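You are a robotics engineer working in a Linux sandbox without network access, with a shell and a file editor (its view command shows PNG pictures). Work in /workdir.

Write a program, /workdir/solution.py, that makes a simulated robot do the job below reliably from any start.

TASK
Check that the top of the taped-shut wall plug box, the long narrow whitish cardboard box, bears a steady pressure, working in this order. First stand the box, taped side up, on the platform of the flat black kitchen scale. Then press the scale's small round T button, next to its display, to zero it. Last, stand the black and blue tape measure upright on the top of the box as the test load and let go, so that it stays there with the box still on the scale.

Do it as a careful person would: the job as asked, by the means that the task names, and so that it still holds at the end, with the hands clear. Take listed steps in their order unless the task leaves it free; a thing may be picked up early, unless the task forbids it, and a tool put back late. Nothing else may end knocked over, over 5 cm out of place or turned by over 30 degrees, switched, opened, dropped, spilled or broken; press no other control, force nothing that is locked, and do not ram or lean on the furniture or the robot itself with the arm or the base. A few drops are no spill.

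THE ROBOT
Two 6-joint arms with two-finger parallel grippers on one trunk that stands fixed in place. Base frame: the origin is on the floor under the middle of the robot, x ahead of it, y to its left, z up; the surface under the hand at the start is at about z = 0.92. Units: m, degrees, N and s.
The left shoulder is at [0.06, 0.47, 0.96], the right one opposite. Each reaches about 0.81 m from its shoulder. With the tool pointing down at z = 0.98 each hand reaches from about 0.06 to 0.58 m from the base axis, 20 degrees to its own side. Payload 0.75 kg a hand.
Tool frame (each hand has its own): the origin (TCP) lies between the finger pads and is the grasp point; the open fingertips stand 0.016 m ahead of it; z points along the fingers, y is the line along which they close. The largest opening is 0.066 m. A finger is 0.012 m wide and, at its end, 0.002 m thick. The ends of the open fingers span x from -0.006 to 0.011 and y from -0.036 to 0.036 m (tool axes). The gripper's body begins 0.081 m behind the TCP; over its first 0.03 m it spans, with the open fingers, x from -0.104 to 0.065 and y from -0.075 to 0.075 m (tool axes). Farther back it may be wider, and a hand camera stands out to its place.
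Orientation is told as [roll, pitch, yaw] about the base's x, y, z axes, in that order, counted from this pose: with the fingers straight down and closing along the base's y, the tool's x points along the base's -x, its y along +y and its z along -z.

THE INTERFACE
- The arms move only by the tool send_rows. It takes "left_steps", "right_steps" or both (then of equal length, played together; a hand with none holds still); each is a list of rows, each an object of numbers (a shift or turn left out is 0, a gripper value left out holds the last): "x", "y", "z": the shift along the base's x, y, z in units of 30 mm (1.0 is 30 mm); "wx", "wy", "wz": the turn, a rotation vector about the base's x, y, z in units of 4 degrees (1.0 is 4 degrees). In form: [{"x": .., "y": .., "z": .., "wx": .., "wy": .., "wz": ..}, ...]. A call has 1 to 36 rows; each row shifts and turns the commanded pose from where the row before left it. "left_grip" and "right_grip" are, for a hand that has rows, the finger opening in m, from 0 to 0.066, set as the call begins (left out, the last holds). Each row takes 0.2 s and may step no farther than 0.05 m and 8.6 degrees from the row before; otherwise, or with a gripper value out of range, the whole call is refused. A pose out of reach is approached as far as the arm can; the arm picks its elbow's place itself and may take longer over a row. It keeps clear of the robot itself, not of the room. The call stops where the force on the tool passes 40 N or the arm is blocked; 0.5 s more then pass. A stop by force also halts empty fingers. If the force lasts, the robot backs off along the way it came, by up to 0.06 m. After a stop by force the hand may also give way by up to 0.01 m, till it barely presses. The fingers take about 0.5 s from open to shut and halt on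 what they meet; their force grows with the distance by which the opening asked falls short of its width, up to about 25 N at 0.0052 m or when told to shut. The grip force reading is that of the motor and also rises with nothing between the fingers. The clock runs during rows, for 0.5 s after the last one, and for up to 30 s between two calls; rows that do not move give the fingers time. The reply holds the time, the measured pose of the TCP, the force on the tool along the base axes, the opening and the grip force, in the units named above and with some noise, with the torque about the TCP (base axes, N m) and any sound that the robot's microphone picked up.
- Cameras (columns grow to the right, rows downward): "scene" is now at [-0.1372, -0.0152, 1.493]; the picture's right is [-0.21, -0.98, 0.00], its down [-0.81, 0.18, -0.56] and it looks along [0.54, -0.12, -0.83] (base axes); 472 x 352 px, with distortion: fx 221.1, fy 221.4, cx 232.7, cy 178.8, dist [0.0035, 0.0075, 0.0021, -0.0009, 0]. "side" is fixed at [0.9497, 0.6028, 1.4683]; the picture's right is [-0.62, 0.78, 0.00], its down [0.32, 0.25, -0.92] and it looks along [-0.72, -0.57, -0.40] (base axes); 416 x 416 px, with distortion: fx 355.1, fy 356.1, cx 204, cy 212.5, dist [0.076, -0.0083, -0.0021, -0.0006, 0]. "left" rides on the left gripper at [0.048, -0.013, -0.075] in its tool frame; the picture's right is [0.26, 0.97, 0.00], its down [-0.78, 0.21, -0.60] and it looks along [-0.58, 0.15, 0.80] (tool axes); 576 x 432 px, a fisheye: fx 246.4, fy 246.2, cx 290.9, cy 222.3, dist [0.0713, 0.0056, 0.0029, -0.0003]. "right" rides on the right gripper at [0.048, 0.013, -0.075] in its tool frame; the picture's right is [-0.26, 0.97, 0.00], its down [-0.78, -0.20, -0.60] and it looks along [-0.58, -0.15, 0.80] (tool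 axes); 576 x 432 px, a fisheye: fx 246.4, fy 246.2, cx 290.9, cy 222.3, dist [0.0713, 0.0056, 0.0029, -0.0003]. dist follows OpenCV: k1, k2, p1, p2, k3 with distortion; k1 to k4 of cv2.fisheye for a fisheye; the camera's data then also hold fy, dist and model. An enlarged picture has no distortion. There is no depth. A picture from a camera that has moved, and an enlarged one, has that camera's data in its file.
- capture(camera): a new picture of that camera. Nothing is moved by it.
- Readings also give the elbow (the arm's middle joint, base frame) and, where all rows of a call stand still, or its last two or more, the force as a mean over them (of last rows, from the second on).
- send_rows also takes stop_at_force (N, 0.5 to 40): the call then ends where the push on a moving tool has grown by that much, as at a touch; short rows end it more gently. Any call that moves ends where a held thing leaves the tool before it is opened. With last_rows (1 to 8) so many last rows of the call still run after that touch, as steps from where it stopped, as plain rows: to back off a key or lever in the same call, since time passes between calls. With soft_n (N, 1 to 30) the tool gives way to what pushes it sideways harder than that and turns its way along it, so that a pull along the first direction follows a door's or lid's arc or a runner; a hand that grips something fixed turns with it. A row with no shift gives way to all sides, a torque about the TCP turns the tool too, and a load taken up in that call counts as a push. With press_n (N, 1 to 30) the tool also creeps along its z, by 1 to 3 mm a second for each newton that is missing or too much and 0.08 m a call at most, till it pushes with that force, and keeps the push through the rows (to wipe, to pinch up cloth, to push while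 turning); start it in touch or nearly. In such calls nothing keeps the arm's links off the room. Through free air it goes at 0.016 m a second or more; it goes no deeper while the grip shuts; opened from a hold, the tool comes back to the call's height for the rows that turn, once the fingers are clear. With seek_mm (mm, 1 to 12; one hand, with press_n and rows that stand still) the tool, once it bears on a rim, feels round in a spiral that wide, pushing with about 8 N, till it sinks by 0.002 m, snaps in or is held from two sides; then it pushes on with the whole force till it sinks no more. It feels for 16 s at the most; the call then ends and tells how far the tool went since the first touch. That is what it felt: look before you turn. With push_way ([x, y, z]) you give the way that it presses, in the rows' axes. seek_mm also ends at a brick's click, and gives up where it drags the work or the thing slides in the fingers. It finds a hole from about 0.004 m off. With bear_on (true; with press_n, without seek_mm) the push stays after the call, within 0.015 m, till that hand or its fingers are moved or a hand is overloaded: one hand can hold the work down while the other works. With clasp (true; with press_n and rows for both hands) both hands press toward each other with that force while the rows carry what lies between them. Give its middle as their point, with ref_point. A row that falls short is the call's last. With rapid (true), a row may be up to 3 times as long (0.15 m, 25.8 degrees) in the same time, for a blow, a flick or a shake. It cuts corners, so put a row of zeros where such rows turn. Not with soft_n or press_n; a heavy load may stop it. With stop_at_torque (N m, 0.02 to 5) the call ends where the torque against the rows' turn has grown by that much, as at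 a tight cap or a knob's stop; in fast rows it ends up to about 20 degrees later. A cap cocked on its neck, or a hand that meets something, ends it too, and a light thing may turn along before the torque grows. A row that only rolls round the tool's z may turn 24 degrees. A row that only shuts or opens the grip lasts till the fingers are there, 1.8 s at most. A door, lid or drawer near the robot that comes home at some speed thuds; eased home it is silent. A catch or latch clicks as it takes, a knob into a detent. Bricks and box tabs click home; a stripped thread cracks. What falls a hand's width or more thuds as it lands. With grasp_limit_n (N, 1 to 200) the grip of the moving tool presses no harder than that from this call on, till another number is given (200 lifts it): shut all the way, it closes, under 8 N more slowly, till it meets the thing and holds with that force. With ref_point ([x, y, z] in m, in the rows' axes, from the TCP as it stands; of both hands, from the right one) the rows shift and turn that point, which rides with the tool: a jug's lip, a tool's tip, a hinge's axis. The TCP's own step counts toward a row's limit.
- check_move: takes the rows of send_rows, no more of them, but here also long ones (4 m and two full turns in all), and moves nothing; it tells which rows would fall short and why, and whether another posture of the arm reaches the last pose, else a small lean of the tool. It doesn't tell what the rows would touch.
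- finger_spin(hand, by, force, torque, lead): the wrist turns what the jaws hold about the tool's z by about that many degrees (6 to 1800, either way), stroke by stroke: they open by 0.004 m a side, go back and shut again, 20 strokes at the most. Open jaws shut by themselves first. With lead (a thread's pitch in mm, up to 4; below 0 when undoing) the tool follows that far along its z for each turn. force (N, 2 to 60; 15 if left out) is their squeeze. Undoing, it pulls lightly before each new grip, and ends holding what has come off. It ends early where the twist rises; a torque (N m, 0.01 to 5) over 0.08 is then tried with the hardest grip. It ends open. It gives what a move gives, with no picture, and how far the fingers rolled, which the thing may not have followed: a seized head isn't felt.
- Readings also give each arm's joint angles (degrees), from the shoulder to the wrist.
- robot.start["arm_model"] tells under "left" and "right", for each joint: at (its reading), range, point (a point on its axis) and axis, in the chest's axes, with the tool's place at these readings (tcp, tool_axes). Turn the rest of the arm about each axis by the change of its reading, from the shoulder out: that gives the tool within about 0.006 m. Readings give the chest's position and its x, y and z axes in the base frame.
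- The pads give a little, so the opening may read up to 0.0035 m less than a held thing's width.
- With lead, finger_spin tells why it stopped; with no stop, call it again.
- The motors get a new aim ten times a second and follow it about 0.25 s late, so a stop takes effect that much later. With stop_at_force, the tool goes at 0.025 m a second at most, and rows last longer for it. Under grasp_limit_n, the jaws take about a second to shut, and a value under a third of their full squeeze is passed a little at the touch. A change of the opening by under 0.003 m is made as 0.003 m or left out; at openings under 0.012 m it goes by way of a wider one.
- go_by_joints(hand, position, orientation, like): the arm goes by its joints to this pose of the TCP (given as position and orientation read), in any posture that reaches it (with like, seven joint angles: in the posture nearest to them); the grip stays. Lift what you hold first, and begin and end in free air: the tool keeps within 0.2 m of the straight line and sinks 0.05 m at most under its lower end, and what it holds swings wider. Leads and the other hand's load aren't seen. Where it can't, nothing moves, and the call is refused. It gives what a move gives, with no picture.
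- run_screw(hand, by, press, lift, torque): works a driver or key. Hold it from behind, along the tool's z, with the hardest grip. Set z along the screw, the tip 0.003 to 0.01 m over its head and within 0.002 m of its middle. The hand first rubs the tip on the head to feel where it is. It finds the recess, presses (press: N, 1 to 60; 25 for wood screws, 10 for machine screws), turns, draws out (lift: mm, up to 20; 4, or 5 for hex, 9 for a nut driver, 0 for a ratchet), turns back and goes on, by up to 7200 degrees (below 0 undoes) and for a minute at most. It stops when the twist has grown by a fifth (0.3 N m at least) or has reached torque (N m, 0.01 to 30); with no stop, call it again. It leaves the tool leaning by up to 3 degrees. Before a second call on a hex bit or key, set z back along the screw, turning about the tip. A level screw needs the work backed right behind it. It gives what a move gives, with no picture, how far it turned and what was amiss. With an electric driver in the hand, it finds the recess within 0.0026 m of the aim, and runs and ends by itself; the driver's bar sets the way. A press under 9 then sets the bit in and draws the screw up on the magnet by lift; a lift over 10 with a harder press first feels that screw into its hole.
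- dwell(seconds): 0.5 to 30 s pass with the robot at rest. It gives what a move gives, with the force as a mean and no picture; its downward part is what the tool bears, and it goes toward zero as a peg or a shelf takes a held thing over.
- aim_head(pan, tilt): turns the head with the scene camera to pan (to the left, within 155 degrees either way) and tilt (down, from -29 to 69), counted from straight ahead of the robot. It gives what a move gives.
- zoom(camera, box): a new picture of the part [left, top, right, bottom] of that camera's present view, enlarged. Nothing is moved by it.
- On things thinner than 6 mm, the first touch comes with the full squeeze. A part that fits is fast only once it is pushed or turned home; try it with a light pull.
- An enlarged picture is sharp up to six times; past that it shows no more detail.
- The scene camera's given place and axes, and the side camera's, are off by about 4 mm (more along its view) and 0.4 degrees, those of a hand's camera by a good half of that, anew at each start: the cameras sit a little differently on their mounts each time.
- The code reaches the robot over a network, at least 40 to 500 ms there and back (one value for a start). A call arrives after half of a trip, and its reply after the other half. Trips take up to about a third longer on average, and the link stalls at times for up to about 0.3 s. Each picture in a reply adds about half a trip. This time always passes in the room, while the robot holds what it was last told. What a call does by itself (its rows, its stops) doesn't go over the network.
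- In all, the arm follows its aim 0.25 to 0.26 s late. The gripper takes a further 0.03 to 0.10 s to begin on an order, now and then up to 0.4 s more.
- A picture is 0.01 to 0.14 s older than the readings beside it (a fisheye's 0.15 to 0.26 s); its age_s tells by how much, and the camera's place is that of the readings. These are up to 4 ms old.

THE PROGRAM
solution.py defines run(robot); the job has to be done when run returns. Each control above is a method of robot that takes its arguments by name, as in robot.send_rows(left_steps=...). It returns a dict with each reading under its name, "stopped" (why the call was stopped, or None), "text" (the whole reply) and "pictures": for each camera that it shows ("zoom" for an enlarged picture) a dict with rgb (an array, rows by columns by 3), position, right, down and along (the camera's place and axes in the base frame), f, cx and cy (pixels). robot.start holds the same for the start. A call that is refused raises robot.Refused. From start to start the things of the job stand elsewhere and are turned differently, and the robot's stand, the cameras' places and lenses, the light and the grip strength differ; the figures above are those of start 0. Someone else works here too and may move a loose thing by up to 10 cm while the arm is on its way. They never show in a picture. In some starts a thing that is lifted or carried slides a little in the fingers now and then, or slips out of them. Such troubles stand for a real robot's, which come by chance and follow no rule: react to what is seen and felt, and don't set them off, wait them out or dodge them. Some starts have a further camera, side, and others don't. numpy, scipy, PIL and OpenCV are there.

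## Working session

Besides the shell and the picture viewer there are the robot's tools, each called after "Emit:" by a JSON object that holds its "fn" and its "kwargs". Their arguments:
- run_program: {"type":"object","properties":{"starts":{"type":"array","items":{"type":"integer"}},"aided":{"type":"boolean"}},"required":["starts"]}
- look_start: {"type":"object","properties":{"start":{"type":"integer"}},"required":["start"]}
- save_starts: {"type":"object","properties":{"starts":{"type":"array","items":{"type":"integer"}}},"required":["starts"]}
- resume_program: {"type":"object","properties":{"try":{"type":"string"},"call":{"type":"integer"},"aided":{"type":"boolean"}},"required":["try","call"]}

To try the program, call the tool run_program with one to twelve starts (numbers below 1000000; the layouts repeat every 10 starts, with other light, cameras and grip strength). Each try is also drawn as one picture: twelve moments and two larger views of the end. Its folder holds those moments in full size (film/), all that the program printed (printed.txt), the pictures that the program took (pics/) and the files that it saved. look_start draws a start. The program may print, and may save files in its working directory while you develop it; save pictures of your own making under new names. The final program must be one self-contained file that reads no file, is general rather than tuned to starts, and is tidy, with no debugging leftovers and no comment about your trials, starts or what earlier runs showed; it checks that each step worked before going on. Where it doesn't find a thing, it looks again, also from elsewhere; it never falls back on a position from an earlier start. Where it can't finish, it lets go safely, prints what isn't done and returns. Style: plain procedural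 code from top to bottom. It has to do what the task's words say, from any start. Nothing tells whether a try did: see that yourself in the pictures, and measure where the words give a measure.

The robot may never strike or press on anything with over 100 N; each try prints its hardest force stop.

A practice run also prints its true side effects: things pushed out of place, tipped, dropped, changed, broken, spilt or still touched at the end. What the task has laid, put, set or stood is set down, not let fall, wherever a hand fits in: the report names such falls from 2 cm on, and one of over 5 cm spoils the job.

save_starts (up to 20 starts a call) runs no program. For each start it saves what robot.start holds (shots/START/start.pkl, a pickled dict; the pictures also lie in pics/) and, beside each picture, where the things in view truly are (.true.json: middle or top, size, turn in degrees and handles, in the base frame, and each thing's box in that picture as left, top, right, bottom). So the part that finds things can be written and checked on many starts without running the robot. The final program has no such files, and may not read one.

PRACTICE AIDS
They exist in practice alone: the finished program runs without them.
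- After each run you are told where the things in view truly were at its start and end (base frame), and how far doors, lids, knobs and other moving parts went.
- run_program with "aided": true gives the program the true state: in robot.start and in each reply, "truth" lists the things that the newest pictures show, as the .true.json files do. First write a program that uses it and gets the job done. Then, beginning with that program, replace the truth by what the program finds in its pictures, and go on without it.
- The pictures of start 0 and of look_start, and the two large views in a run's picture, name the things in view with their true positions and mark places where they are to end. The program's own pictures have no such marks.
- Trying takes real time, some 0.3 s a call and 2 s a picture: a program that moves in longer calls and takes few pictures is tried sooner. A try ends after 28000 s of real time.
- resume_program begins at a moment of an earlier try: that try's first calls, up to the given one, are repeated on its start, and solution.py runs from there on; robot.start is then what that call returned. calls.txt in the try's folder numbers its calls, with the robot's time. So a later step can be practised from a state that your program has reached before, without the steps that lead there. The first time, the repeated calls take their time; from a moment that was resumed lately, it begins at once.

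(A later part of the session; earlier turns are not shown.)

```bash
cd /workdir && ls runs && cat runs/006_start0/log.txt && cat runs/006_start0/calls.txt | head -90
```

```text
002_start0
003_start0
004_start1
004_start6
005_start10
005_start12
005_start13
005_start14
005_start15
005_start17
005_start18
005_start19
006_start0
[5 6.0] scale <[0.5345, -0.1099, 0.9347] [-0.7, 0.1, -0.2]> 0.9658
[7 6.0] box <[0.3353, 0.0967, 0.9623] [0.3, 0.1, 167.0]> 0.95
[7 6.0] tilt 55 beta -49.66
[11 18.8] fingers left [-2.1, 2.6, 3.9] 0.8889
[11 18.8] up 0.11 [-37.9, -15.6, 119.2] [0.5, -3.2, 0.1] 0.9855 TRUE [0.335, 0.104, 0.965] yaw 167.0 tilt 0 z [0.92, 1.01] [0.1, 0.1, 5.3]
[14 23.1] fingers left [-2.2, 2.6, 4.0] 0.9206
[14 23.1] up 0.075 [-15.9, -4.5, 75.5] [0.2, 0.5, 0.0] 0.8933 TRUE [0.335, 0.104, 0.965] yaw 167.0 tilt 0 z [0.92, 1.01] [-1.9, -0.5, 4.2]
[17 27.0] fingers left [-2.2, 2.6, 4.1] 0.9286
[17 27.0] up 0.052 [-2.1, 0.1, 48.9] [-0.0, 0.5, -0.4] 0.9103 TRUE [0.335, 0.104, 0.965] yaw 167.0 tilt 0 z [0.92, 1.01] [-1.7, -1.2, 6.1]
[20 30.5] up 0.042 [0.4, 0.4, 41.6] [0.1, -0.6, -0.8] 0.8 TRUE [0.335, 0.104, 0.965] yaw 167.0 tilt 0 z [0.92, 1.01] [-1.6, -0.9, 7.6]
[23 33.6] up 0.042 [-0.5, 1.5, 38.3] [0.4, -0.1, -0.3] 0.8519 TRUE [0.335, 0.104, 0.965] yaw 167.0 tilt 0 z [0.92, 1.01] [-2.1, 12.7, -2.5]
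[26 36.5] up 0.042 [0.3, 0.2, 41.2] [-0.2, 0.3, 0.5] 0.8625 TRUE [0.335, 0.104, 0.965] yaw 167.0 tilt 0 z [0.92, 1.01] [-2.0, 13.0, -2.7]
[29 40.1] up 0.03 [1.9, -1.3, 34.4] [0.0, -0.4, 0.1] 0.9036 TRUE [0.335, 0.104, 0.965] yaw 167.0 tilt 0 z [0.92, 1.01] [-0.4, 0.2, 6.8]
[30 42.2] up 0.015 [-0.4, -1.2, 14.6] [-0.1, -0.0, -0.0] 0.9036 TRUE [0.335, 0.104, 0.965] yaw 167.0 tilt 0 z [0.92, 1.01] [0.4, -1.6, 5.5]
[31 43.2] up 0 [-0.7, 0.1, 0.5] [-0.1, -0.0, -0.1] 0.9036 TRUE [0.335, 0.104, 0.965] yaw 167.0 tilt 0 z [0.92, 1.01] [-1.3, -1.6, 6.6]
[33 45.6] grip 0.0585 24.5
[40 51.8] held <[0.3385, 0.0964, 1.0023] [0.3, -2.0, -12.4]> 0.5583 guess <[0.3329, 0.1142, 0.9974] [-0.8, 2.6, -11.8]> TRUE [0.337, 0.103, 1.006] yaw 168.0 tilt 1 z [0.959, 1.054] 0.0585 [2.9, -2.0, -11.4]
[43 58.4] held <[0.4321, 0.019, 1.009] [3.2, -1.7, -50.0]> 0.8667 guess <[0.432, 0.0359, 1.0133] [-0.4, -0.1, -49.3]> TRUE [0.43, 0.026, 1.011] yaw 130.0 tilt 2 z [0.964, 1.059] 0.0585 [-3.5, 5.2, 2.0]
[46 64.5] held <[0.561, -0.1103, 1.0043] [-1.5, -0.5, -48.7]> 0.7917 guess <[0.5529, -0.0941, 1.0121] [-3.8, 1.8, -49.0]> TRUE [0.553, -0.102, 1.009] yaw 132.0 tilt 2 z [0.962, 1.057] 0.0585 [-12.1, 11.8, -4.1]
[49 67.2] held <[0.554, -0.1116, 0.9862] [0.3, 1.1, -50.0]> 0.8167 guess <[0.5456, -0.095, 0.9949] [-2.3, 3.6, -50.1]> TRUE [0.546, -0.103, 0.992] yaw 131.0 tilt 3 z [0.942, 1.042] 0.0585 [25.0, -27.2, 0.5]
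[51 68.9] held <[0.5526, -0.11, 0.9923] [0.2, 0.2, -49.5]> 0.8167 guess <[0.5444, -0.0933, 1.0008] [-2.4, 2.6, -49.7]> TRUE [0.544, -0.102, 0.998] yaw 131.0 tilt 2 z [0.95, 1.046] 0.0585 [25.8, -28.5, 1.4]
[53 70.7] zero <[0.5196, -0.0624, 1.022] [-175.8, 52.3, 133.6]> [26.1, -28.6, 1.2] TRUE [0.544, -0.101, 0.994] yaw 131.0 tilt 2 z [0.946, 1.042]
[55 72.0] zero <[0.5189, -0.0618, 1.0182] [-175.8, 52.3, 133.7]> [18.9, -20.7, -1.6] TRUE [0.543, -0.101, 0.991] yaw 131.0 tilt 2 z [0.942, 1.039]
[57 73.2] zero <[0.519, -0.0622, 1.0174] [-175.7, 52.5, 133.7]> [24.4, -26.5, -0.2] TRUE [0.543, -0.101, 0.99] yaw 131.0 tilt 2 z [0.942, 1.038]
[59 74.3] load <[0.5188, -0.0624, 1.0133] [-175.6, 52.5, 133.8]> [23.4, -26.3, 0.8] TRUE [0.543, -0.101, 0.986] yaw 131.0 tilt 2 z [0.938, 1.034]
[61 75.5] load <[0.5183, -0.062, 1.0125] [-175.7, 52.9, 133.7]> [23.9, -26.3, 1.2] TRUE [0.543, -0.101, 0.985] yaw 131.0 tilt 1 z [0.938, 1.032]
[63 76.6] load <[0.5184, -0.0618, 1.0116] [-175.7, 53.2, 133.7]> [22.4, -24.7, 1.8] TRUE [0.542, -0.101, 0.985] yaw 131.0 tilt 1 z [0.938, 1.031]
[65 77.7] load <[0.5183, -0.0622, 1.0108] [-175.7, 53.5, 133.6]> [21.4, -24.6, 1.2] TRUE [0.542, -0.102, 0.984] yaw 131.0 tilt 1 z [0.938, 1.03]
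[70 83.3] load TRUE [0.542, -0.102, 0.983] yaw 131.0 tilt 0 z [0.938, 1.028]
[72 90.2] load TRUE [0.542, -0.102, 0.983] yaw 131.0 tilt 0 z [0.938, 1.028]
1 1.2 s send_rows
2 4.8 s send_rows
3 6.0 s aim_head
4 6.2 s capture
5 7.9 s zoom
6 8.6 s capture
7 9.2 s zoom
8 16.1 s send_rows
9 17.7 s send_rows
10 18.8 s dwell
11 18.9 s capture
12 22.0 s send_rows
13 23.1 s dwell
14 23.2 s capture
15 25.9 s send_rows
16 27.0 s dwell
17 27.1 s capture
18 29.4 s send_rows
19 30.5 s dwell
20 30.6 s capture
21 32.5 s send_rows
22 33.6 s dwell
23 33.7 s capture
24 35.5 s send_rows
25 36.5 s dwell
26 36.6 s capture
27 39.0 s send_rows
28 40.1 s dwell
29 40.2 s capture
30 42.2 s send_rows
31 43.2 s send_rows
32 43.3 s zoom
33 45.6 s send_rows
34 46.6 s dwell
35 46.8 s capture
36 49.1 s send_rows
37 50.7 s send_rows
38 51.8 s dwell
39 51.9 s capture
40 52.0 s zoom
41 57.4 s send_rows
42 58.4 s send_rows
43 58.5 s zoom
44 63.5 s send_rows
45 64.5 s send_rows
46 64.6 s zoom
47 66.2 s send_rows
48 67.2 s send_rows
49 67.4 s zoom
50 68.9 s send_rows
51 69.0 s zoom
52 70.7 s send_rows
53 70.8 s zoom
54 72.0 s send_rows
55 72.1 s zoom
56 73.2 s send_rows
57 73.3 s zoom
58 74.3 s send_rows
59 74.4 s zoom
60 75.5 s send_rows
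61 75.5 s zoom
62 76.6 s send_rows
63 76.7 s zoom
64 77.7 s send_rows
65 77.8 s zoom
66 79.1 s dwell
67 79.2 s capture
68 80.7 s send_rows
69 83.3 s send_rows
70 83.4 s zoom
71 90.2 s send_rows
72 90.3 s zoom
```

```bash
cd /workdir && cat build.py && for f in arm edges things; do echo "#### $f"; cat src/$f.py; done
```

```text
import sys,re
final='final' in sys.argv
parts=['arm','edges','things','tape','scale','find','look','plan','job']
alt=[a for a in sys.argv[1:] if a!='final']
s=''.join(open(f'/workdir/src/{p}.py').read() for p in parts+alt)
if final: s=''.join(l for l in s.splitlines(True) if not l.rstrip().endswith('#DEV'))
else: s+=open('/workdir/src/dev.py').read()
compile(s,'solution.py','exec')
open('/workdir/solution.py','w').write(s)
print(len(s.splitlines()),'lines')
#### arm
import cv2
import numpy as np
from scipy import ndimage
from scipy.optimize import least_squares
from scipy.spatial.transform import Rotation

UP = np.array([0.0, 0.0, 1.0])
DOWN = np.diag([-1.0, 1.0, -1.0])
SIDE = {"left": 1.0, "right": -1.0}
UPPER_ARM, FOREARM, HAND = 0.3059, 0.300, 0.200
state = {}


def turn(axis, degrees):
    return Rotation.from_euler(axis, degrees, degrees=True).as_matrix()


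def spin(vector):
    return cv2.Rodrigues(np.asarray(vector, float))[0]


def spin_of(R):
    return Rotation.from_matrix(R).as_rotvec()


def wrap(degrees, period=360.0):
    return (degrees + period / 2) % period - period / 2


def heading(degrees):
    return np.array([np.cos(np.radians(degrees)), np.sin(np.radians(degrees)), 0.0])


def tool_axes(azimuth, tilt):
    return turn("z", azimuth) @ turn("y", -tilt) @ DOWN


def shoulder(hand):
    return np.array([0.06, 0.47 * SIDE[hand], 0.96])


FOREARM_TO_TOOL = np.array([[0.0, 0.0, 1.0], [0.0, 1.0, 0.0], [-1.0, 0.0, 0.0]])


def joints_for(hand, p, R):
    w = p - HAND * R[:, 2] - shoulder(hand)
    d = np.linalg.norm(w)
    swing, rise = np.arctan2(w[1], w[0]), np.arcsin(w[2] / d)
    a = np.arccos(np.clip((d * d + UPPER_ARM ** 2 - FOREARM ** 2) / (2 * d * UPPER_ARM), -1, 1))
    b = np.arccos(np.clip((d * d + FOREARM ** 2 - UPPER_ARM ** 2) / (2 * d * FOREARM), -1, 1))
    M = (spin([0, 0, swing]) @ spin([0, b - rise, 0])).T @ R @ FOREARM_TO_TOOL.T
    wrist = [np.arctan2(M[1, 0], -M[2, 0]), np.arccos(np.clip(M[0, 0], -1, 1)), np.arctan2(M[0, 1], M[0, 2])]
    return np.degrees([swing, rise + a, rise - b] + wrist), d


def pose_for(hand, q):
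    swing, upper, fore, roll, bend, twist = np.radians(q)
    Z = spin([0, 0, swing])
    F = Z @ spin([0, -fore, 0])
    R = F @ spin([roll, 0, 0]) @ spin([0, bend, 0]) @ spin([twist, 0, 0]) @ FOREARM_TO_TOOL
    elbow = shoulder(hand) + UPPER_ARM * Z @ [np.cos(upper), 0, np.sin(upper)]
    return elbow + FOREARM * F[:, 0] + HAND * R[:, 2], R


def read_pose(hand):
    reply = state["reply"]
    R = Rotation.from_euler("xyz", reply[hand + "_orientation"], degrees=True).as_matrix() @ DOWN
    return np.array(reply[hand + "_position"], float), R


def play(robot, hand, poses, **options):
    for first in range(0, len(poses), 36):
        rows = []
        for p, R in poses[first:first + 36]:
            p0, R0 = state[hand]
            step = np.r_[(p - p0) / 0.03, np.degrees(spin_of(R @ R0.T)) / 4]
            rows.append(dict(zip(("x", "y", "z", "wx", "wy", "wz"), step.tolist())))
            state[hand] = (p, R)
        state["reply"] = robot.send_rows(**{hand + "_steps": rows}, **options)
        if state["reply"]["stopped"]:
            dev("STOP", state["reply"]["stopped"])  #DEV
            state[hand] = read_pose(hand)
            return False
    return True


def eased(length):
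    n = int(np.ceil(1.5 * length))
    t = np.arange(1, n + 1) / max(n, 1)
    return t * t * (3 - 2 * t) if n > 2 else t if n else np.ones(1)


def line(start, end, step=0.03):
    (p0, R0), (p1, R1) = start, end
    w = spin_of(R1 @ R0.T)
    length = max(np.linalg.norm(p1 - p0) / step, np.degrees(np.linalg.norm(w)) / (200 * step))
    return [(p0 + t * (p1 - p0), spin(t * w) @ R0) for t in eased(length)]


def swing(hand, start, end):
    q0, q1 = joints_for(hand, *start)[0], joints_for(hand, *end)[0]
    fine = [pose_for(hand, q0 + t * (q1 - q0)) for t in np.linspace(0, 1, 21)]
    rate = max(max(np.linalg.norm(b[0] - a[0]) / 0.04, np.degrees(np.linalg.norm(spin_of(b[1] @ a[1].T))) / 8)
               for a, b in zip(fine, fine[1:]))
    return [pose_for(hand, q0 + t * (q1 - q0)) for t in eased(max(20 * rate, np.abs(q1 - q0).max() / 12))]


def nudge(robot, hand, goal, step=0.015, **options):
    """Shift the command by what the measured pose lacks of the goal."""
    (p, R), (p0, R0) = read_pose(hand), state[hand]
    return play(robot, hand, line(state[hand], (p0 + goal[0] - p, goal[1] @ R.T @ R0), step), **options)


def settle(robot, hand, goal, tolerance=0.002, tries=3, step=0.015):
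    for _ in range(tries):
        if not nudge(robot, hand, goal, step):
            return False
        if np.linalg.norm(goal[0] - read_pose(hand)[0]) < tolerance:
            break
    return True


def grip(robot, hand, width, rows=4, **options):
    play(robot, hand, [state[hand]] * rows, **{hand + "_grip": width}, **options)
    return state["reply"][hand + "_grip_width"]


def chained(outer, inner):
    return outer[0] + outer[1] @ inner[0], outer[1] @ inner[1]


def inverse(pose):
    return -pose[0] @ pose[1], pose[1].T


def raised(pose, height):
    return pose[0] + height * UP, pose[1]


def park(robot, hand):
    rest = np.array([0.27, 0.52 * SIDE[hand], 1.18]), tool_axes(10 * SIDE[hand], 10)
    if np.linalg.norm(state[hand][0] - rest[0]) > 0.01:
        play(robot, hand, swing(hand, state[hand], rest), **{hand + "_grip": 0.066})


def project(pic, X):
    d = np.asarray(X, float) - pic["position"]
    x, y, z = d @ pic["right"], d @ pic["down"], d @ pic["along"]
    k = pic.get("dist")
    if pic.get("model") == "fisheye":
        r = np.hypot(x, y) + 1e-12
        t = np.arctan2(r, z)
        s = t * (1 + t * t * (k[0] + t * t * (k[1] + t * t * (k[2] + t * t * k[3])))) / r
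        x, y = x * s, y * s
    else:
        z = np.maximum(z, 1e-3)
        x, y = x / z, y / z
        if k is not None:
            r = x * x + y * y
            s = 1 + r * (k[0] + r * (k[1] + r * k[4]))
            x, y = x * s + 2 * k[2] * x * y + k[3] * (r + 2 * x * x), y * s + k[2] * (r + 2 * y * y) + 2 * k[3] * x * y
    return np.stack([pic["cx"] + pic["f"] * x, pic["cy"] + pic.get("fy", pic["f"]) * y], axis=-1)
#### edges


def sample(layer, uv):
    flat = uv.reshape(-1, uv.shape[-2], 2).astype(np.float32)
    return cv2.remap(layer, flat, None, cv2.INTER_LINEAR, borderValue=0).reshape(uv.shape[:-1])


def whiteness(pic):
    rgb = pic["rgb"].astype(np.float32)
    least = rgb.min(axis=2)
    warmth = cv2.GaussianBlur(rgb[..., 0] - rgb[..., 2], (0, 0), 0.8)
    return np.log(np.maximum(least - 0.8 * np.maximum(warmth - 0.08 * least, 0), 0.5 * least) + 15)


def dotted(segments, spacing, least):
    points, ways = [], []
    for a, b in segments:
        a, b = np.asarray(a, float), np.asarray(b, float)
        length = np.linalg.norm(b - a)
        n = max(least, int(length / spacing))
        points += [a + (b - a) * (i + 1) / (n + 1) for i in range(n)]
        ways += [(b - a) / length] * n
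    return np.array(points), np.array(ways)


def shifted(pose, x):
    """The pose moved by x: a shift in the base frame, then a turn about its own origin."""
    x = np.asarray(x, float)
    return pose[0] + x[..., :3], Rotation.from_rotvec(x[..., 3:]).as_matrix() @ pose[1]


def placed(pose, points):
    return pose[0][..., None, :] + points @ np.swapaxes(pose[1], -1, -2)


def edge_pixels(pic, pose, edges):
    """Where the edge points show, and the unit normals to their left."""
    uv = project(pic, placed(pose, edges[0]))
    way = project(pic, placed(pose, edges[0] + 0.001 * edges[1])) - uv
    return uv, way[..., ::-1] * [1, -1] / (np.linalg.norm(way, axis=-1, keepdims=True) + 1e-9)


def slopes(layer, blur):
    soft = cv2.GaussianBlur(layer, (0, 0), blur)
    return [cv2.Sobel(soft, cv2.CV_32F, 1 - k, k, scale=2.5 * blur / 8) for k in (0, 1)]


def edge_score(pic, slope, pose, edges, step):
    uv, normal = edge_pixels(pic, pose, edges)
    return np.tanh((sample(slope[0], uv) * normal[..., 0] + sample(slope[1], uv) * normal[..., 1]) / step)


def climb(score, spread, blurs, seed, count=900):
    """Cross-entropy search for the offset that scores best, from coarse to fine."""
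    random = np.random.default_rng(seed)
    best, cover = np.zeros(len(spread)), np.diag(np.square(spread))
    for blur in blurs:
        x = random.multivariate_normal(best, cover, count)
        x[0] = best
        value = score(x, blur) - 0.004 * np.square(x / spread).sum(axis=1)
        elite = x[np.argsort(-value)[:count // 25]]
        best = elite[:4].mean(axis=0)
        cover = 1.3 * (elite - best).T @ (elite - best) / len(elite) + np.diag(np.square(0.01 * spread))
    return best


def nearest_steps(layers, uv, normal, reach, signed):
    offsets = np.arange(-reach - 2, reach + 2.1, 0.25)
    rays = uv[:, None] + offsets[None, :, None] * normal[:, None]
    rises = [ndimage.gaussian_filter1d(sample(layer, rays), 3.0, order=1)[:, 8:-8] * 10 for layer in layers]
    rise = rises[0] if signed else np.mean(np.abs(rises), axis=0)
    k = np.argmax(rise, axis=1)
    height, width = layers[0].shape
    inside = (np.abs(uv - [width / 2, height / 2]) < [width / 2 - reach - 3, height / 2 - reach - 3]).all(axis=1)
    return offsets[8:-8][k], rise.max(axis=1) * ((k > 0) & (k < rise.shape[1] - 1)), inside


def snap(pic, layers, pose, edges, x, spread, step, signed=True):
    """Least-squares fit of the edges to the nearest steps in brightness, and the share that found one."""
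    for reach in (4, 3, 2, 2):
        uv, normal = edge_pixels(pic, shifted(pose, x), edges)
        offset, rise, inside = nearest_steps(layers, uv, normal, reach, signed)
        good = inside & (rise > step)
        goal = (uv + offset[:, None] * normal)[good]

        def misfit(y):
            off = ((project(pic, placed(shifted(pose, y), edges[0][good])) - goal) * normal[good]).sum(axis=1)
            return np.r_[off / np.sqrt(np.sqrt(1 + off * off / 0.25)), y / spread]

        x = least_squares(misfit, x, x_scale=spread, max_nfev=15).x
    return x, good & (np.abs(offset) <= 1.0), inside
#### things


BENCH = 0.92
BOX = np.array([0.200, 0.060, 0.090])
SCALE_HEIGHT = 0.018
FINGER = np.array([[0.0083, 0.034, 0.0175], [-0.0024, 0.034, 0.0175], [0.019, 0.0537, -0.033],
                   [-0.0237, 0.0392, -0.05], [0.0004, 0.0359, -0.006], [-0.0167, 0.0401, -0.058]])
ORIGIN = (np.zeros(3), np.eye(3))


def spread_of(across, height, lean, yaw):
    return np.array([across, across, height, *np.radians([lean, lean, yaw])])


def box_edges(pose, eye, spacing=0.007):
    """The outline of the box and the rim of its top, each with the brighter side on its left."""
    eye = (eye - pose[0]) @ pose[1]
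    sides = {}
    for k in range(3):
        for sign in (-1, 1):
            if sign * eye[k] > BOX[k] / 2 + 0.04 * np.linalg.norm(eye):
                n, u, v = sign * np.eye(3)[k], sign * np.eye(3)[(k + 1) % 3], np.eye(3)[(k + 2) % 3]
                ring = [tuple((n + a * u + b * v) * BOX / 2) for a, b in ((-1, -1), (1, -1), (1, 1), (-1, 1))]
                sides.update({(ring[i - 1], ring[i]): k for i in range(4)})
    return dotted([e for e in sides if e[::-1] not in sides], spacing, 16)


def fit_edges(pic, layer, pose, edges_of, spread, blurs):
    slope = {blur: slopes(layer, blur) for blur in set(blurs)}
    fits = []
    for seed in range(4):
        edges = edges_of(pose, pic["position"])
        x = climb(lambda x, blur: edge_score(pic, slope[blur], shifted(pose, x), edges, 0.6).mean(axis=1), spread, blurs, seed)
        edges = edges_of(shifted(pose, x), pic["position"])
        x, found, inside = snap(pic, [layer], pose, edges, x, spread, 0.1)
        sharp = edge_score(pic, slope[blurs[-1]], shifted(pose, x), edges, 0.6).sum() / max(inside.sum(), 30)
        fits.append((sharp - 0.004 * np.square(x / spread).sum(), shifted(pose, x), found.sum() / max(inside.sum(), 30)))
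    return max(fits, key=lambda fit: fit[0])[1:]


def without_print(layer, size):
    return cv2.morphologyEx(layer, cv2.MORPH_CLOSE, cv2.getStructuringElement(cv2.MORPH_ELLIPSE, (size, size)))


def fit_box(pic, pose, spread):
    layer = without_print(whiteness(pic), 7)
    return fit_edges(pic, layer, pose, box_edges, spread, (8, 6, 5, 4, 3, 3, 2, 2, 1.5, 1.5, 1, 1))


def finger_edges():
    pairs = ((0, 1), (0, 2), (1, 3), (4, 5))
    return dotted([(FINGER[a] * [1, s, 1], FINGER[b] * [1, s, 1]) for s in (-1, 1) for a, b in pairs], 0.003, 4)


def in_frame(pic, pose):
    """The picture with its camera's place told in the frame of the pose."""
    return dict(pic, position=(pic["position"] - pose[0]) @ pose[1],
                **{k: pic[k] @ pose[1] for k in ("right", "down", "along")})


def fit_fingers(pics):
    layers = [whiteness(pic) for pic in pics]
    edges, spread = finger_edges(), spread_of(0.003, 0.003, 0.6, 0.6)
    slope = {blur: [slopes(layer, blur) for layer in layers] for blur in (3, 2, 1)}

    def score(x, blur):
        return np.mean([np.abs(edge_score(pics[0], s, shifted(ORIGIN, x), edges, 0.25)) for s in slope[blur]], axis=(0, 2))

    x, found, _ = snap(pics[0], layers, ORIGIN, edges, climb(score, spread, (3, 3, 2, 2, 1, 1, 1), 0), spread, 0.06, False)
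    return shifted(ORIGIN, x), found.mean()
```

```bash
cd /workdir && for f in tape scale find look plan job dev; do echo "#### $f"; cat src/$f.py; done
```

```text
#### tape


def blueness(pic):
    rgb = cv2.GaussianBlur(pic["rgb"].astype(np.float32), (0, 0), 0.7) + 12
    blue = np.log(rgb[..., 2] / rgb[..., 0])
    return np.clip((blue - np.median(blue) - 0.2) / 0.25, 0, 1)


def slab(outline, low, high):
    return np.array([[x, y, z] for x, z in outline for y in (low, high)])


def oval(x, z, long, short, lean=0.0, count=28):
    a = np.linspace(0, 2 * np.pi, count, endpoint=False)
    c, s = np.cos(np.radians(lean)), np.sin(np.radians(lean))
    return np.c_[long * np.cos(a), short * np.sin(a)] @ [[c, s], [-s, c]] + [x, z]


def oblong(x, z, long, short):
    return [[x + a * long, z + b * short] for a in (-1, 1) for b in (-1, 1)]


def disc(side):
    rim, face = oval(-0.002, -0.001, 0.0267, 0.0267), oval(-0.002, -0.001, 0.0252, 0.0252)
    return np.r_[slab(rim, 0.016 * side, 0.0176 * side), slab(face, 0.0192 * side, 0.0192 * side)]


TAPE_PARTS = {
    "body": slab(np.r_[oval(-0.002, -0.001, 0.033, 0.033), [[-0.0355, -0.0335], [0.0355, -0.0335], [0.0345, -0.01]]],
                 -0.016, 0.016),
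    "label disc": disc(-1),
    "clip disc": disc(1),
    "label": slab(oblong(-0.002, -0.001, 0.0195, 0.0115), -0.0192, -0.0192),
    "clip": slab(oblong(-0.002, -0.001, 0.011, 0.0235), 0.019, 0.0198),
    "lock": np.r_[slab(oval(0.0213, 0.0259, 0.0095, 0.0028, -35, 12), -0.0036, 0.0036),
                  slab(oval(0.0213, 0.0259, 0.0057, 0.0017, -35, 12), -0.0072, 0.0072)]}


def draw_tape(pic, pose, corner, size, shrink):
    """The blue that the tape measure shows in this pose, painted from back to front."""
    eye = (pic["position"] - pose[0]) @ pose[1]
    back, front = (["clip disc", "clip"], ["label disc", "label"])[::1 if eye[1] < 0 else -1]
    lock = TAPE_PARTS["lock"].mean(axis=0)
    order = back[::-1] + (["body", "lock"] if (eye - lock) @ lock > 0 else ["lock", "body"]) + front
    canvas = np.zeros((size * 3, size * 3), np.uint8)
    for name in order:
        uv = ((project(pic, placed(pose, TAPE_PARTS[name])) - corner) / shrink * 3 + 1) * 16
        hull = cv2.convexHull(np.clip(uv, -1e5, 1e5).astype(np.int32))
        cv2.fillConvexPoly(canvas, hull, 255 if name.endswith(("disc", "lock")) else 0, cv2.LINE_8, 4)
    return cv2.resize(canvas, (size, size), interpolation=cv2.INTER_AREA).astype(np.float32) / 255


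def tape_window(pic, pose, size):
    blue = blueness(pic)
    half = 0.075 * pic["f"] / np.linalg.norm(pose[0] - pic["position"])
    shrink, corner = 2 * half / size, project(pic, pose[0]) - half
    grid = np.stack(np.meshgrid(np.arange(size), np.arange(size)), axis=-1) * shrink + corner
    return sample(cv2.GaussianBlur(blue, (0, 0), 0.3 * shrink), grid), sample(np.ones_like(blue), grid), corner, shrink


def slid_onto_blue(pic, pose, window, reach):
    """The pose shifted across the view to where its blue pattern matches best."""
    seen, valid, corner, shrink = window
    drawn = cv2.GaussianBlur(draw_tape(pic, pose, corner, len(seen), shrink), (0, 0), 1.5)
    n = int(reach * len(seen) / 0.15)
    match = cv2.matchTemplate(np.pad(seen, n), drawn, cv2.TM_CCORR)
    v, u = np.unravel_index(match.argmax(), match.shape)
    slope = (project(pic, pose[0] + 0.001 * np.eye(3)) - project(pic, pose[0])).T / 0.001
    return np.r_[np.linalg.pinv(slope) @ np.array([u - n, v - n]) * shrink, 0, 0, 0]


def fit_tape(pic, starts, spread, size=120):
    """The pose near one of the starts that best explains the blue in the picture, and how well it does."""
    window = seen, valid, corner, shrink = tape_window(pic, starts[0], size)
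    probe = spread_of(0.0006, 0.0006, 1.2, 1.2)
    fits = [(0, pose, slid_onto_blue(pic, pose, window, 3 * spread[0] + 0.004)) for pose in starts]
    for blur in (3, 1.8, 1):
        def misfit(pose, x):
            gap = draw_tape(pic, shifted(pose, x), corner, size, shrink) * valid - seen
            return np.r_[cv2.GaussianBlur(gap, (0, 0), blur)[::2, ::2].ravel() * blur, 0.7 * x / spread]

        for k, (_, pose, x) in enumerate(fits):
            r = misfit(pose, x)
            for _ in range(7):
                J = np.array([misfit(pose, x + d) - misfit(pose, x - d) for d in np.diag(probe)]).T / 2
                step = np.linalg.lstsq(J, -r, rcond=None)[0] * probe
                r2, x2 = min(((misfit(pose, x + a * step), x + a * step) for a in (2, 1, 0.4)), key=lambda t: t[0] @ t[0])
                if r2 @ r2 > r @ r - 0.05:
                    break
                r, x = r2, x2
            fits[k] = (r @ r, pose, x)
        fits = sorted(fits, key=lambda fit: fit[0])[:max(1, len(fits) // 3)]
    pose = shifted(*fits[0][1:])
    drawn = cv2.GaussianBlur(draw_tape(pic, pose, corner, size, shrink) * valid, (0, 0), 1)
    outline = cv2.convexHull(((project(pic, placed(pose, TAPE_PARTS["body"] * [1.1, 1.5, 1.1])) - corner) / shrink).astype(np.int32))
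    seen = cv2.GaussianBlur(seen * cv2.fillConvexPoly(np.zeros_like(seen), outline, 1), (0, 0), 1)
    return pose, float((drawn * seen).sum() / np.sqrt(np.square(drawn).sum() * np.square(seen).sum() + 1e-6))
#### scale


DISPLAY = np.array([-0.0865, 0.0, 0.0])
BUTTON = np.array([-0.086, -0.0553, 0.003])
PAN = np.array([0.018, 0.0, 0.0])


def frame_of(centre, long, short):
    ring = [centre + [a * long, b * short, 0] for a, b in ((-1, -1), (1, -1), (1, 1), (-1, 1))]
    return [(ring[i - 1], ring[i]) for i in range(4)]


def panel_edges(pose=None, eye=None):
    """The display's frame and the letter T on the button, in the frame of the scale's top."""
    letter = [(BUTTON + a, BUTTON + b) for a, b in (
        ([0.0045, -0.004, 0], [0.0045, 0.004, 0]), ([-0.005, -0.001, 0], [0.003, -0.001, 0]),
        ([0.003, 0.001, 0], [-0.005, 0.001, 0]))]
    return dotted(frame_of(DISPLAY, 0.0125, 0.0305) + letter, 0.003, 6)


def scale_edges(pose=None, eye=None):
    rim = [([-0.09, -0.085, -0.002], [0.09, -0.085, -0.002]), ([0.11, -0.065, -0.001], [0.11, 0.065, -0.001]),
           ([0.09, 0.085, -0.002], [-0.09, 0.085, -0.002])]
    return dotted(frame_of(DISPLAY, 0.0125, 0.0305) + [edge[::-1] for edge in rim], 0.006, 8)


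def fit_scale(pic, pose, spread):
    return fit_edges(pic, without_print(whiteness(pic), 5), pose, scale_edges, spread, (6, 5, 4, 3, 2, 2, 1.5, 1))


def fit_panel(pic, pose, spread):
    return fit_edges(pic, whiteness(pic), pose, panel_edges, spread, (12, 10, 8, 6, 4, 3, 2, 2, 1.5, 1.5, 1, 1))


def display_text(pic, scale):
    """'zero' or 'load' as the display shows, or None where it can't be read."""
    grid = np.stack(np.meshgrid(np.linspace(0.0105, -0.0105, 43), np.linspace(0.0285, -0.0285, 115), [0.0], indexing="ij"), -1)
    grey = sample(pic["rgb"][..., 1].astype(np.float32), project(pic, placed(scale, DISPLAY + grid[:, :, 0])))
    paper = without_print(grey, 15)
    if paper.min() < 0.45 * paper.max():
        return None
    ink = grey < 0.62 * paper
    labels, count = ndimage.label(ink.sum(axis=0) >= 3)
    glyphs = [ink[:, part[0]] for part in ndimage.find_objects(labels)]
    if not glyphs or not 40 < ink.sum() < 0.5 * ink.size:
        return None
    holes, count = ndimage.label(ndimage.binary_fill_holes(glyphs[0]) & ~glyphs[0])
    tall = [part[0].stop - part[0].start for part in ndimage.find_objects(holes)]
    span = np.ptp(np.flatnonzero(labels))
    return "zero" if span < 68 and max(tall, default=0) >= 16 else "load"
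#### find


def upright(x, y, z, yaw):
    return np.array([x, y, z], float), turn("z", yaw)


def yaw_of(pose):
    return np.degrees(np.arctan2(pose[1][1, 0], pose[1][0, 0]))


def bench_grid(z, step):
    return np.stack(np.meshgrid(np.arange(0.2, 0.7, step), np.arange(-0.6, 0.6, step), [z], indexing="ij"), -1)[:, :, 0]


def strongest(places, value, count, apart):
    """The indices of the highest values whose places lie apart."""
    value, best = value.copy(), []
    while len(best) < count and value.max() > -np.inf:
        best.append(int(value.argmax()))
        value[np.linalg.norm(places - places[best[-1]], axis=1) < apart] = -np.inf
    return best


def box_guesses(pic):
    layer = without_print(whiteness(pic), 3)
    slope, grid = slopes(layer, 2.0), bench_grid(BENCH + BOX[2] / 2, 0.008)
    bright = sample(layer, project(pic, grid))
    places, poses, value = grid[bright > np.median(bright) + 0.25], [], []
    cells = np.round(places[:, :2] / 0.08)
    for cell in np.unique(cells, axis=0):
        near = places[(cells == cell).all(axis=1)]
        for yaw in range(0, 180, 8):
            edges = box_edges((near.mean(axis=0), turn("z", yaw)), pic["position"])
            score = edge_score(pic, slope, (near, turn("z", yaw)), (edges[0][::3], edges[1][::3]), 0.6).mean(axis=1)
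            poses.append((near[score.argmax()], turn("z", yaw)))
            value.append(score.max())
    return [poses[k] for k in strongest(np.array([p[0] for p in poses]), np.array(value), 3, 0.06)] if poses else []


def scale_guesses(pic):
    layer = whiteness(pic)
    grid = bench_grid(BENCH + SCALE_HEIGHT, 0.004)
    view = sample(layer, project(pic, grid))
    spot = cv2.GaussianBlur(view, (0, 0), 2.5) - ndimage.percentile_filter(view, 70, size=21)
    slope, poses, value = slopes(without_print(layer, 3), 1.2), [], []
    for k in strongest(grid.reshape(-1, 3), spot.ravel(), 12, 0.04):
        near = grid.reshape(-1, 3)[k] + np.mgrid[-0.012:0.0121:0.004, -0.012:0.0121:0.004, 0:1].reshape(3, -1).T
        for yaw in range(0, 360, 5):
            R = turn("z", yaw)
            score = edge_score(pic, slope, (near - R @ DISPLAY, R), scale_edges(), 0.5).mean(axis=1)
            poses.append((near[score.argmax()] - R @ DISPLAY, R))
            value.append(score.max())
    return [poses[k] for k in strongest(np.array([p[0] for p in poses]), np.array(value), 3, 0.04)]


def tape_guesses(pic):
    grid = bench_grid(BENCH + 0.04, 0.004)
    blue = cv2.GaussianBlur(sample(blueness(pic), project(pic, grid)), (0, 0), 5).ravel()
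    places = grid.reshape(-1, 3)
    spots = [places[k] for k in strongest(places, blue, 7, 0.07) if blue[k] > 0.004]
    return [upright(x, y, BENCH + 0.0335, 0) for x, y, _ in sorted(spots, key=lambda spot: spot[0])]
#### look


def close_up(robot, point, radius):
    scene = state["scene"]
    height, width = scene["rgb"].shape[:2]
    half = min(radius * scene["f"] / np.linalg.norm(point - scene["position"]), height / 2 - 1) * np.array([width / height, 1])
    middle = np.clip(project(scene, point), half, [width, height] - half)
    return robot.zoom(camera="scene", box=np.r_[middle - half, middle + half].round().astype(int).tolist())["pictures"]["zoom"]


def hand_view(robot, hand):
    """A picture from the hand, its camera placed as the fingers in it show."""
    state["reply"] = robot.dwell(seconds=0.5)
    tool = read_pose(hand)
    pic = in_frame(robot.capture(camera=hand)["pictures"][hand], tool)
    views = state.setdefault((hand, "views"), [])
    if state["reply"][hand + "_grip_width"] > 0.0655 and len(views) < 3:
        views.append(pic)
        state[hand, "fingers"], share = fit_fingers(views)
        dev("fingers", hand, state[hand, "fingers"][0] * 1e3, share)  #DEV
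    return in_frame(in_frame(pic, state[hand, "fingers"]), inverse(tool))


def check_box(robot, guess):
    pose, share = fit_box(close_up(robot, guess[0], 0.15), guess, spread_of(0.012, 0.006, 0.6, 6))
    dev("box", pose, share)  #DEV
    return pose if share > 0.7 else None


def check_scale(robot, guess):
    pose, share = fit_scale(close_up(robot, guess[0], 0.14), guess, spread_of(0.008, 0.006, 0.5, 4))
    dev("scale", pose, share)  #DEV
    return pose if share > 0.6 else None


def check_tape(robot, guess):
    starts = [(guess[0], turn("z", yaw)) for yaw in range(0, 360, 20)]
    pose, match = fit_tape(close_up(robot, guess[0], 0.09), starts, spread_of(0.012, 0.005, 0.6, 12))
    dev("tape", pose, match)  #DEV
    return pose if match > 0.85 else None


def find(robot, guesses_of, check):
    for pan, tilt in ((0, 45), (22, 50), (-22, 50), (0, 38)):
        if state.get("head") != (pan, tilt):
            state["head"], state["reply"] = (pan, tilt), robot.aim_head(pan=pan, tilt=tilt)
        state["scene"] = robot.capture(camera="scene")["pictures"]["scene"]
        for guess in guesses_of(state["scene"]):
            pose = check(robot, guess)
            if pose:
                return pose
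    return None


def read_display(robot, scale):
    pic = close_up(robot, placed(scale, DISPLAY[None])[0], 0.09)
    pose, share = fit_edges(pic, whiteness(pic), scale, panel_edges, spread_of(0.002, 0.001, 0.2, 0.5), (3, 2, 1))
    return display_text(pic, pose) if share > 0.6 else None
#### plan


def strain(hand, pose):
    """How near the pose is to the arm's limits; over 1 is out of bounds."""
    (_, upper, _, roll, bend, twist), reach = joints_for(hand, *pose)
    return max((reach - 0.5) / 0.085, (0.3 - reach) / 0.1, (40 - bend) / 28, (bend - 90) / 28,
               (abs(roll) - 100) / 60, (abs(twist) - 100) / 60, (upper - 110) / 40, 0)


def bearing(hand, point):
    d = point - shoulder(hand)
    return np.degrees(np.arctan2(d[1], d[0]))


def level(pose, height):
    return upright(*pose[0][:2], height, yaw_of(pose))
#### job


def run(robot):
    state["reply"] = robot.start
    for hand in SIDE:
        state[hand] = read_pose(hand)
        park(robot, hand)
    scale = find(robot, scale_guesses, check_scale)
    box = find(robot, box_guesses, check_box)
    hand = "left"
    pan = placed(scale, PAN[None])[0]
    beta = min(bearing(hand, pan), -45)
    goal = upright(*pan[:2], BENCH + SCALE_HEIGHT + 0.045, beta)
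    for tilt in range(30, 56, 5):
        hold = np.array([-0.04, 0, 0.023]), tool_axes(0, tilt)
        if strain(hand, raised(chained(goal, hold), 0.03)) < 1:
            break
    radial = bearing(hand, box[0])
    box = upright(*box[0][:2], BENCH + 0.045, radial + wrap(yaw_of(box) - radial, 180))
    dev("tilt", tilt, "beta", beta)
    stand = lambda back, up: chained(box, (hold[0] + [-back, 0, up], hold[1]))
    play(robot, hand, swing(hand, state[hand], stand(0.04, 0.15)))
    spread = spread_of(0.014, 0.012, 3, 3)
    for back, up in ((0.04, 0.11), (0.015, 0.075), (0, 0.052), (0, 0.042), (0, 0.042), (0, 0.042), (0, 0.030), (0, 0.015), (0, 0)):
        nudge(robot, hand, stand(back, up))
        if up > 0.02:
            box, share = fit_box(hand_view(robot, hand), box, spread)
        spread = spread_of(0.003, 0.003, 1, 1)
        rel = chained(inverse(box), read_pose(hand))
        dev("up", up, (rel[0] - hold[0]) * 1e3, np.degrees(spin_of(rel[1] @ hold[1].T)), share, true("box"), state["reply"][hand + "_ft_force"])
    close_up(robot, box[0] + 0.02 * UP, 0.14)
    dev("grip", grip(robot, hand, 0.0, 7, grasp_limit_n=FORCE), state["reply"][hand + "_grasp_force"])
    hold = chained(inverse(box), read_pose(hand))
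    hand_view(robot, hand)
    settle(robot, hand, raised(read_pose(hand), 0.04), 0.004, 2, 0.008)
    hand_view(robot, hand)
    def held():
        guess = chained(read_pose(hand), inverse(hold))
        pose, share = fit_box(close_up(robot, guess[0], 0.17), guess, spread_of(0.015, 0.015, 4, 4))
        dev("held", pose, share, "guess", guess, true("box"), state["reply"][hand + "_grip_width"], state["reply"][hand + "_ft_force"])
        return pose
    held()
    via = upright(*(goal[0] - 0.19 * heading(beta))[:2], BENCH + 0.045 + 0.045, beta)
    settle(robot, hand, chained(via, hold), 0.004, 2)
    goal = upright(*pan[:2], pan[2] + 0.045, beta)
    for up in (0.03, 0.025, 0.012):
        now = held()
        settle(robot, hand, chained(chained(raised(goal, up), inverse(now)), read_pose(hand)), 0.003, 2)
    held()
    for k in range(7):
        play(robot, hand, line(state[hand], raised(state[hand], -0.004)))
        dev(read_display(robot, scale), read_pose(hand), state["reply"][hand + "_ft_force"], true("box"))
    hand_view(robot, hand)
    grip(robot, hand, 0.066)
    p, R = state[hand]
    play(robot, hand, line(state[hand], (p + 0.05 * UP - 0.04 * heading(beta), R), 0.01))
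    dev(read_display(robot, scale), true("box"))
    park(robot, hand)
    dev(read_display(robot, scale), true("box"))
FORCE = 200
#### dev


import pickle, os
LOG = []
def fmt(a):
    if isinstance(a, tuple) and len(a) == 2 and np.shape(a[1]) == (3, 3):
        e = Rotation.from_matrix(a[1]).as_euler('xyz', degrees=True)
        return f"<{np.round(a[0], 4).tolist()} {np.round(e, 1).tolist()}>"
    if isinstance(a, np.ndarray): return str(np.round(a, 1).tolist())
    if isinstance(a, (float, np.floating)): return f"{a:.4g}"
    return str(a)
def dev(*a):
    with open('log.txt', 'a') as f: f.write(f"[{state.get('n',0)} {state['reply']['time']}] " + ' '.join(map(fmt, a)) + '\n')
class Spy:
    def __init__(s, r): s.r = r; s.start = r.start; s.Refused = r.Refused
    def __getattr__(s, name):
        def call(**k):
            out = getattr(s.r, name)(**k); state['n'] = state.get('n', 0) + 1
            if out.get('truth'): state.setdefault('truth', {}).update({t['name']: t for t in out['truth']})
            LOG.append((state['n'], name, {a: b for a, b in k.items() if 'steps' not in a}, {a: b for a, b in out.items() if a not in ('pictures',)}, {h: state.get(h) for h in SIDE}, {h: state.get((h, 'fingers')) for h in SIDE}))
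            return out
        return call
def true(name):
    t = state.get('truth', {}).get({'box': 'wall plug box', 'tape': 'tape measure'}[name])
    return t and f"TRUE {t['centre']} yaw {t['yaw']} tilt {t['tilt']} z {t['foot_top_z']}"
_run = run
def run(robot):
    try: _run(Spy(robot))
    finally: pickle.dump(LOG, open('calls.pkl', 'wb'))
```

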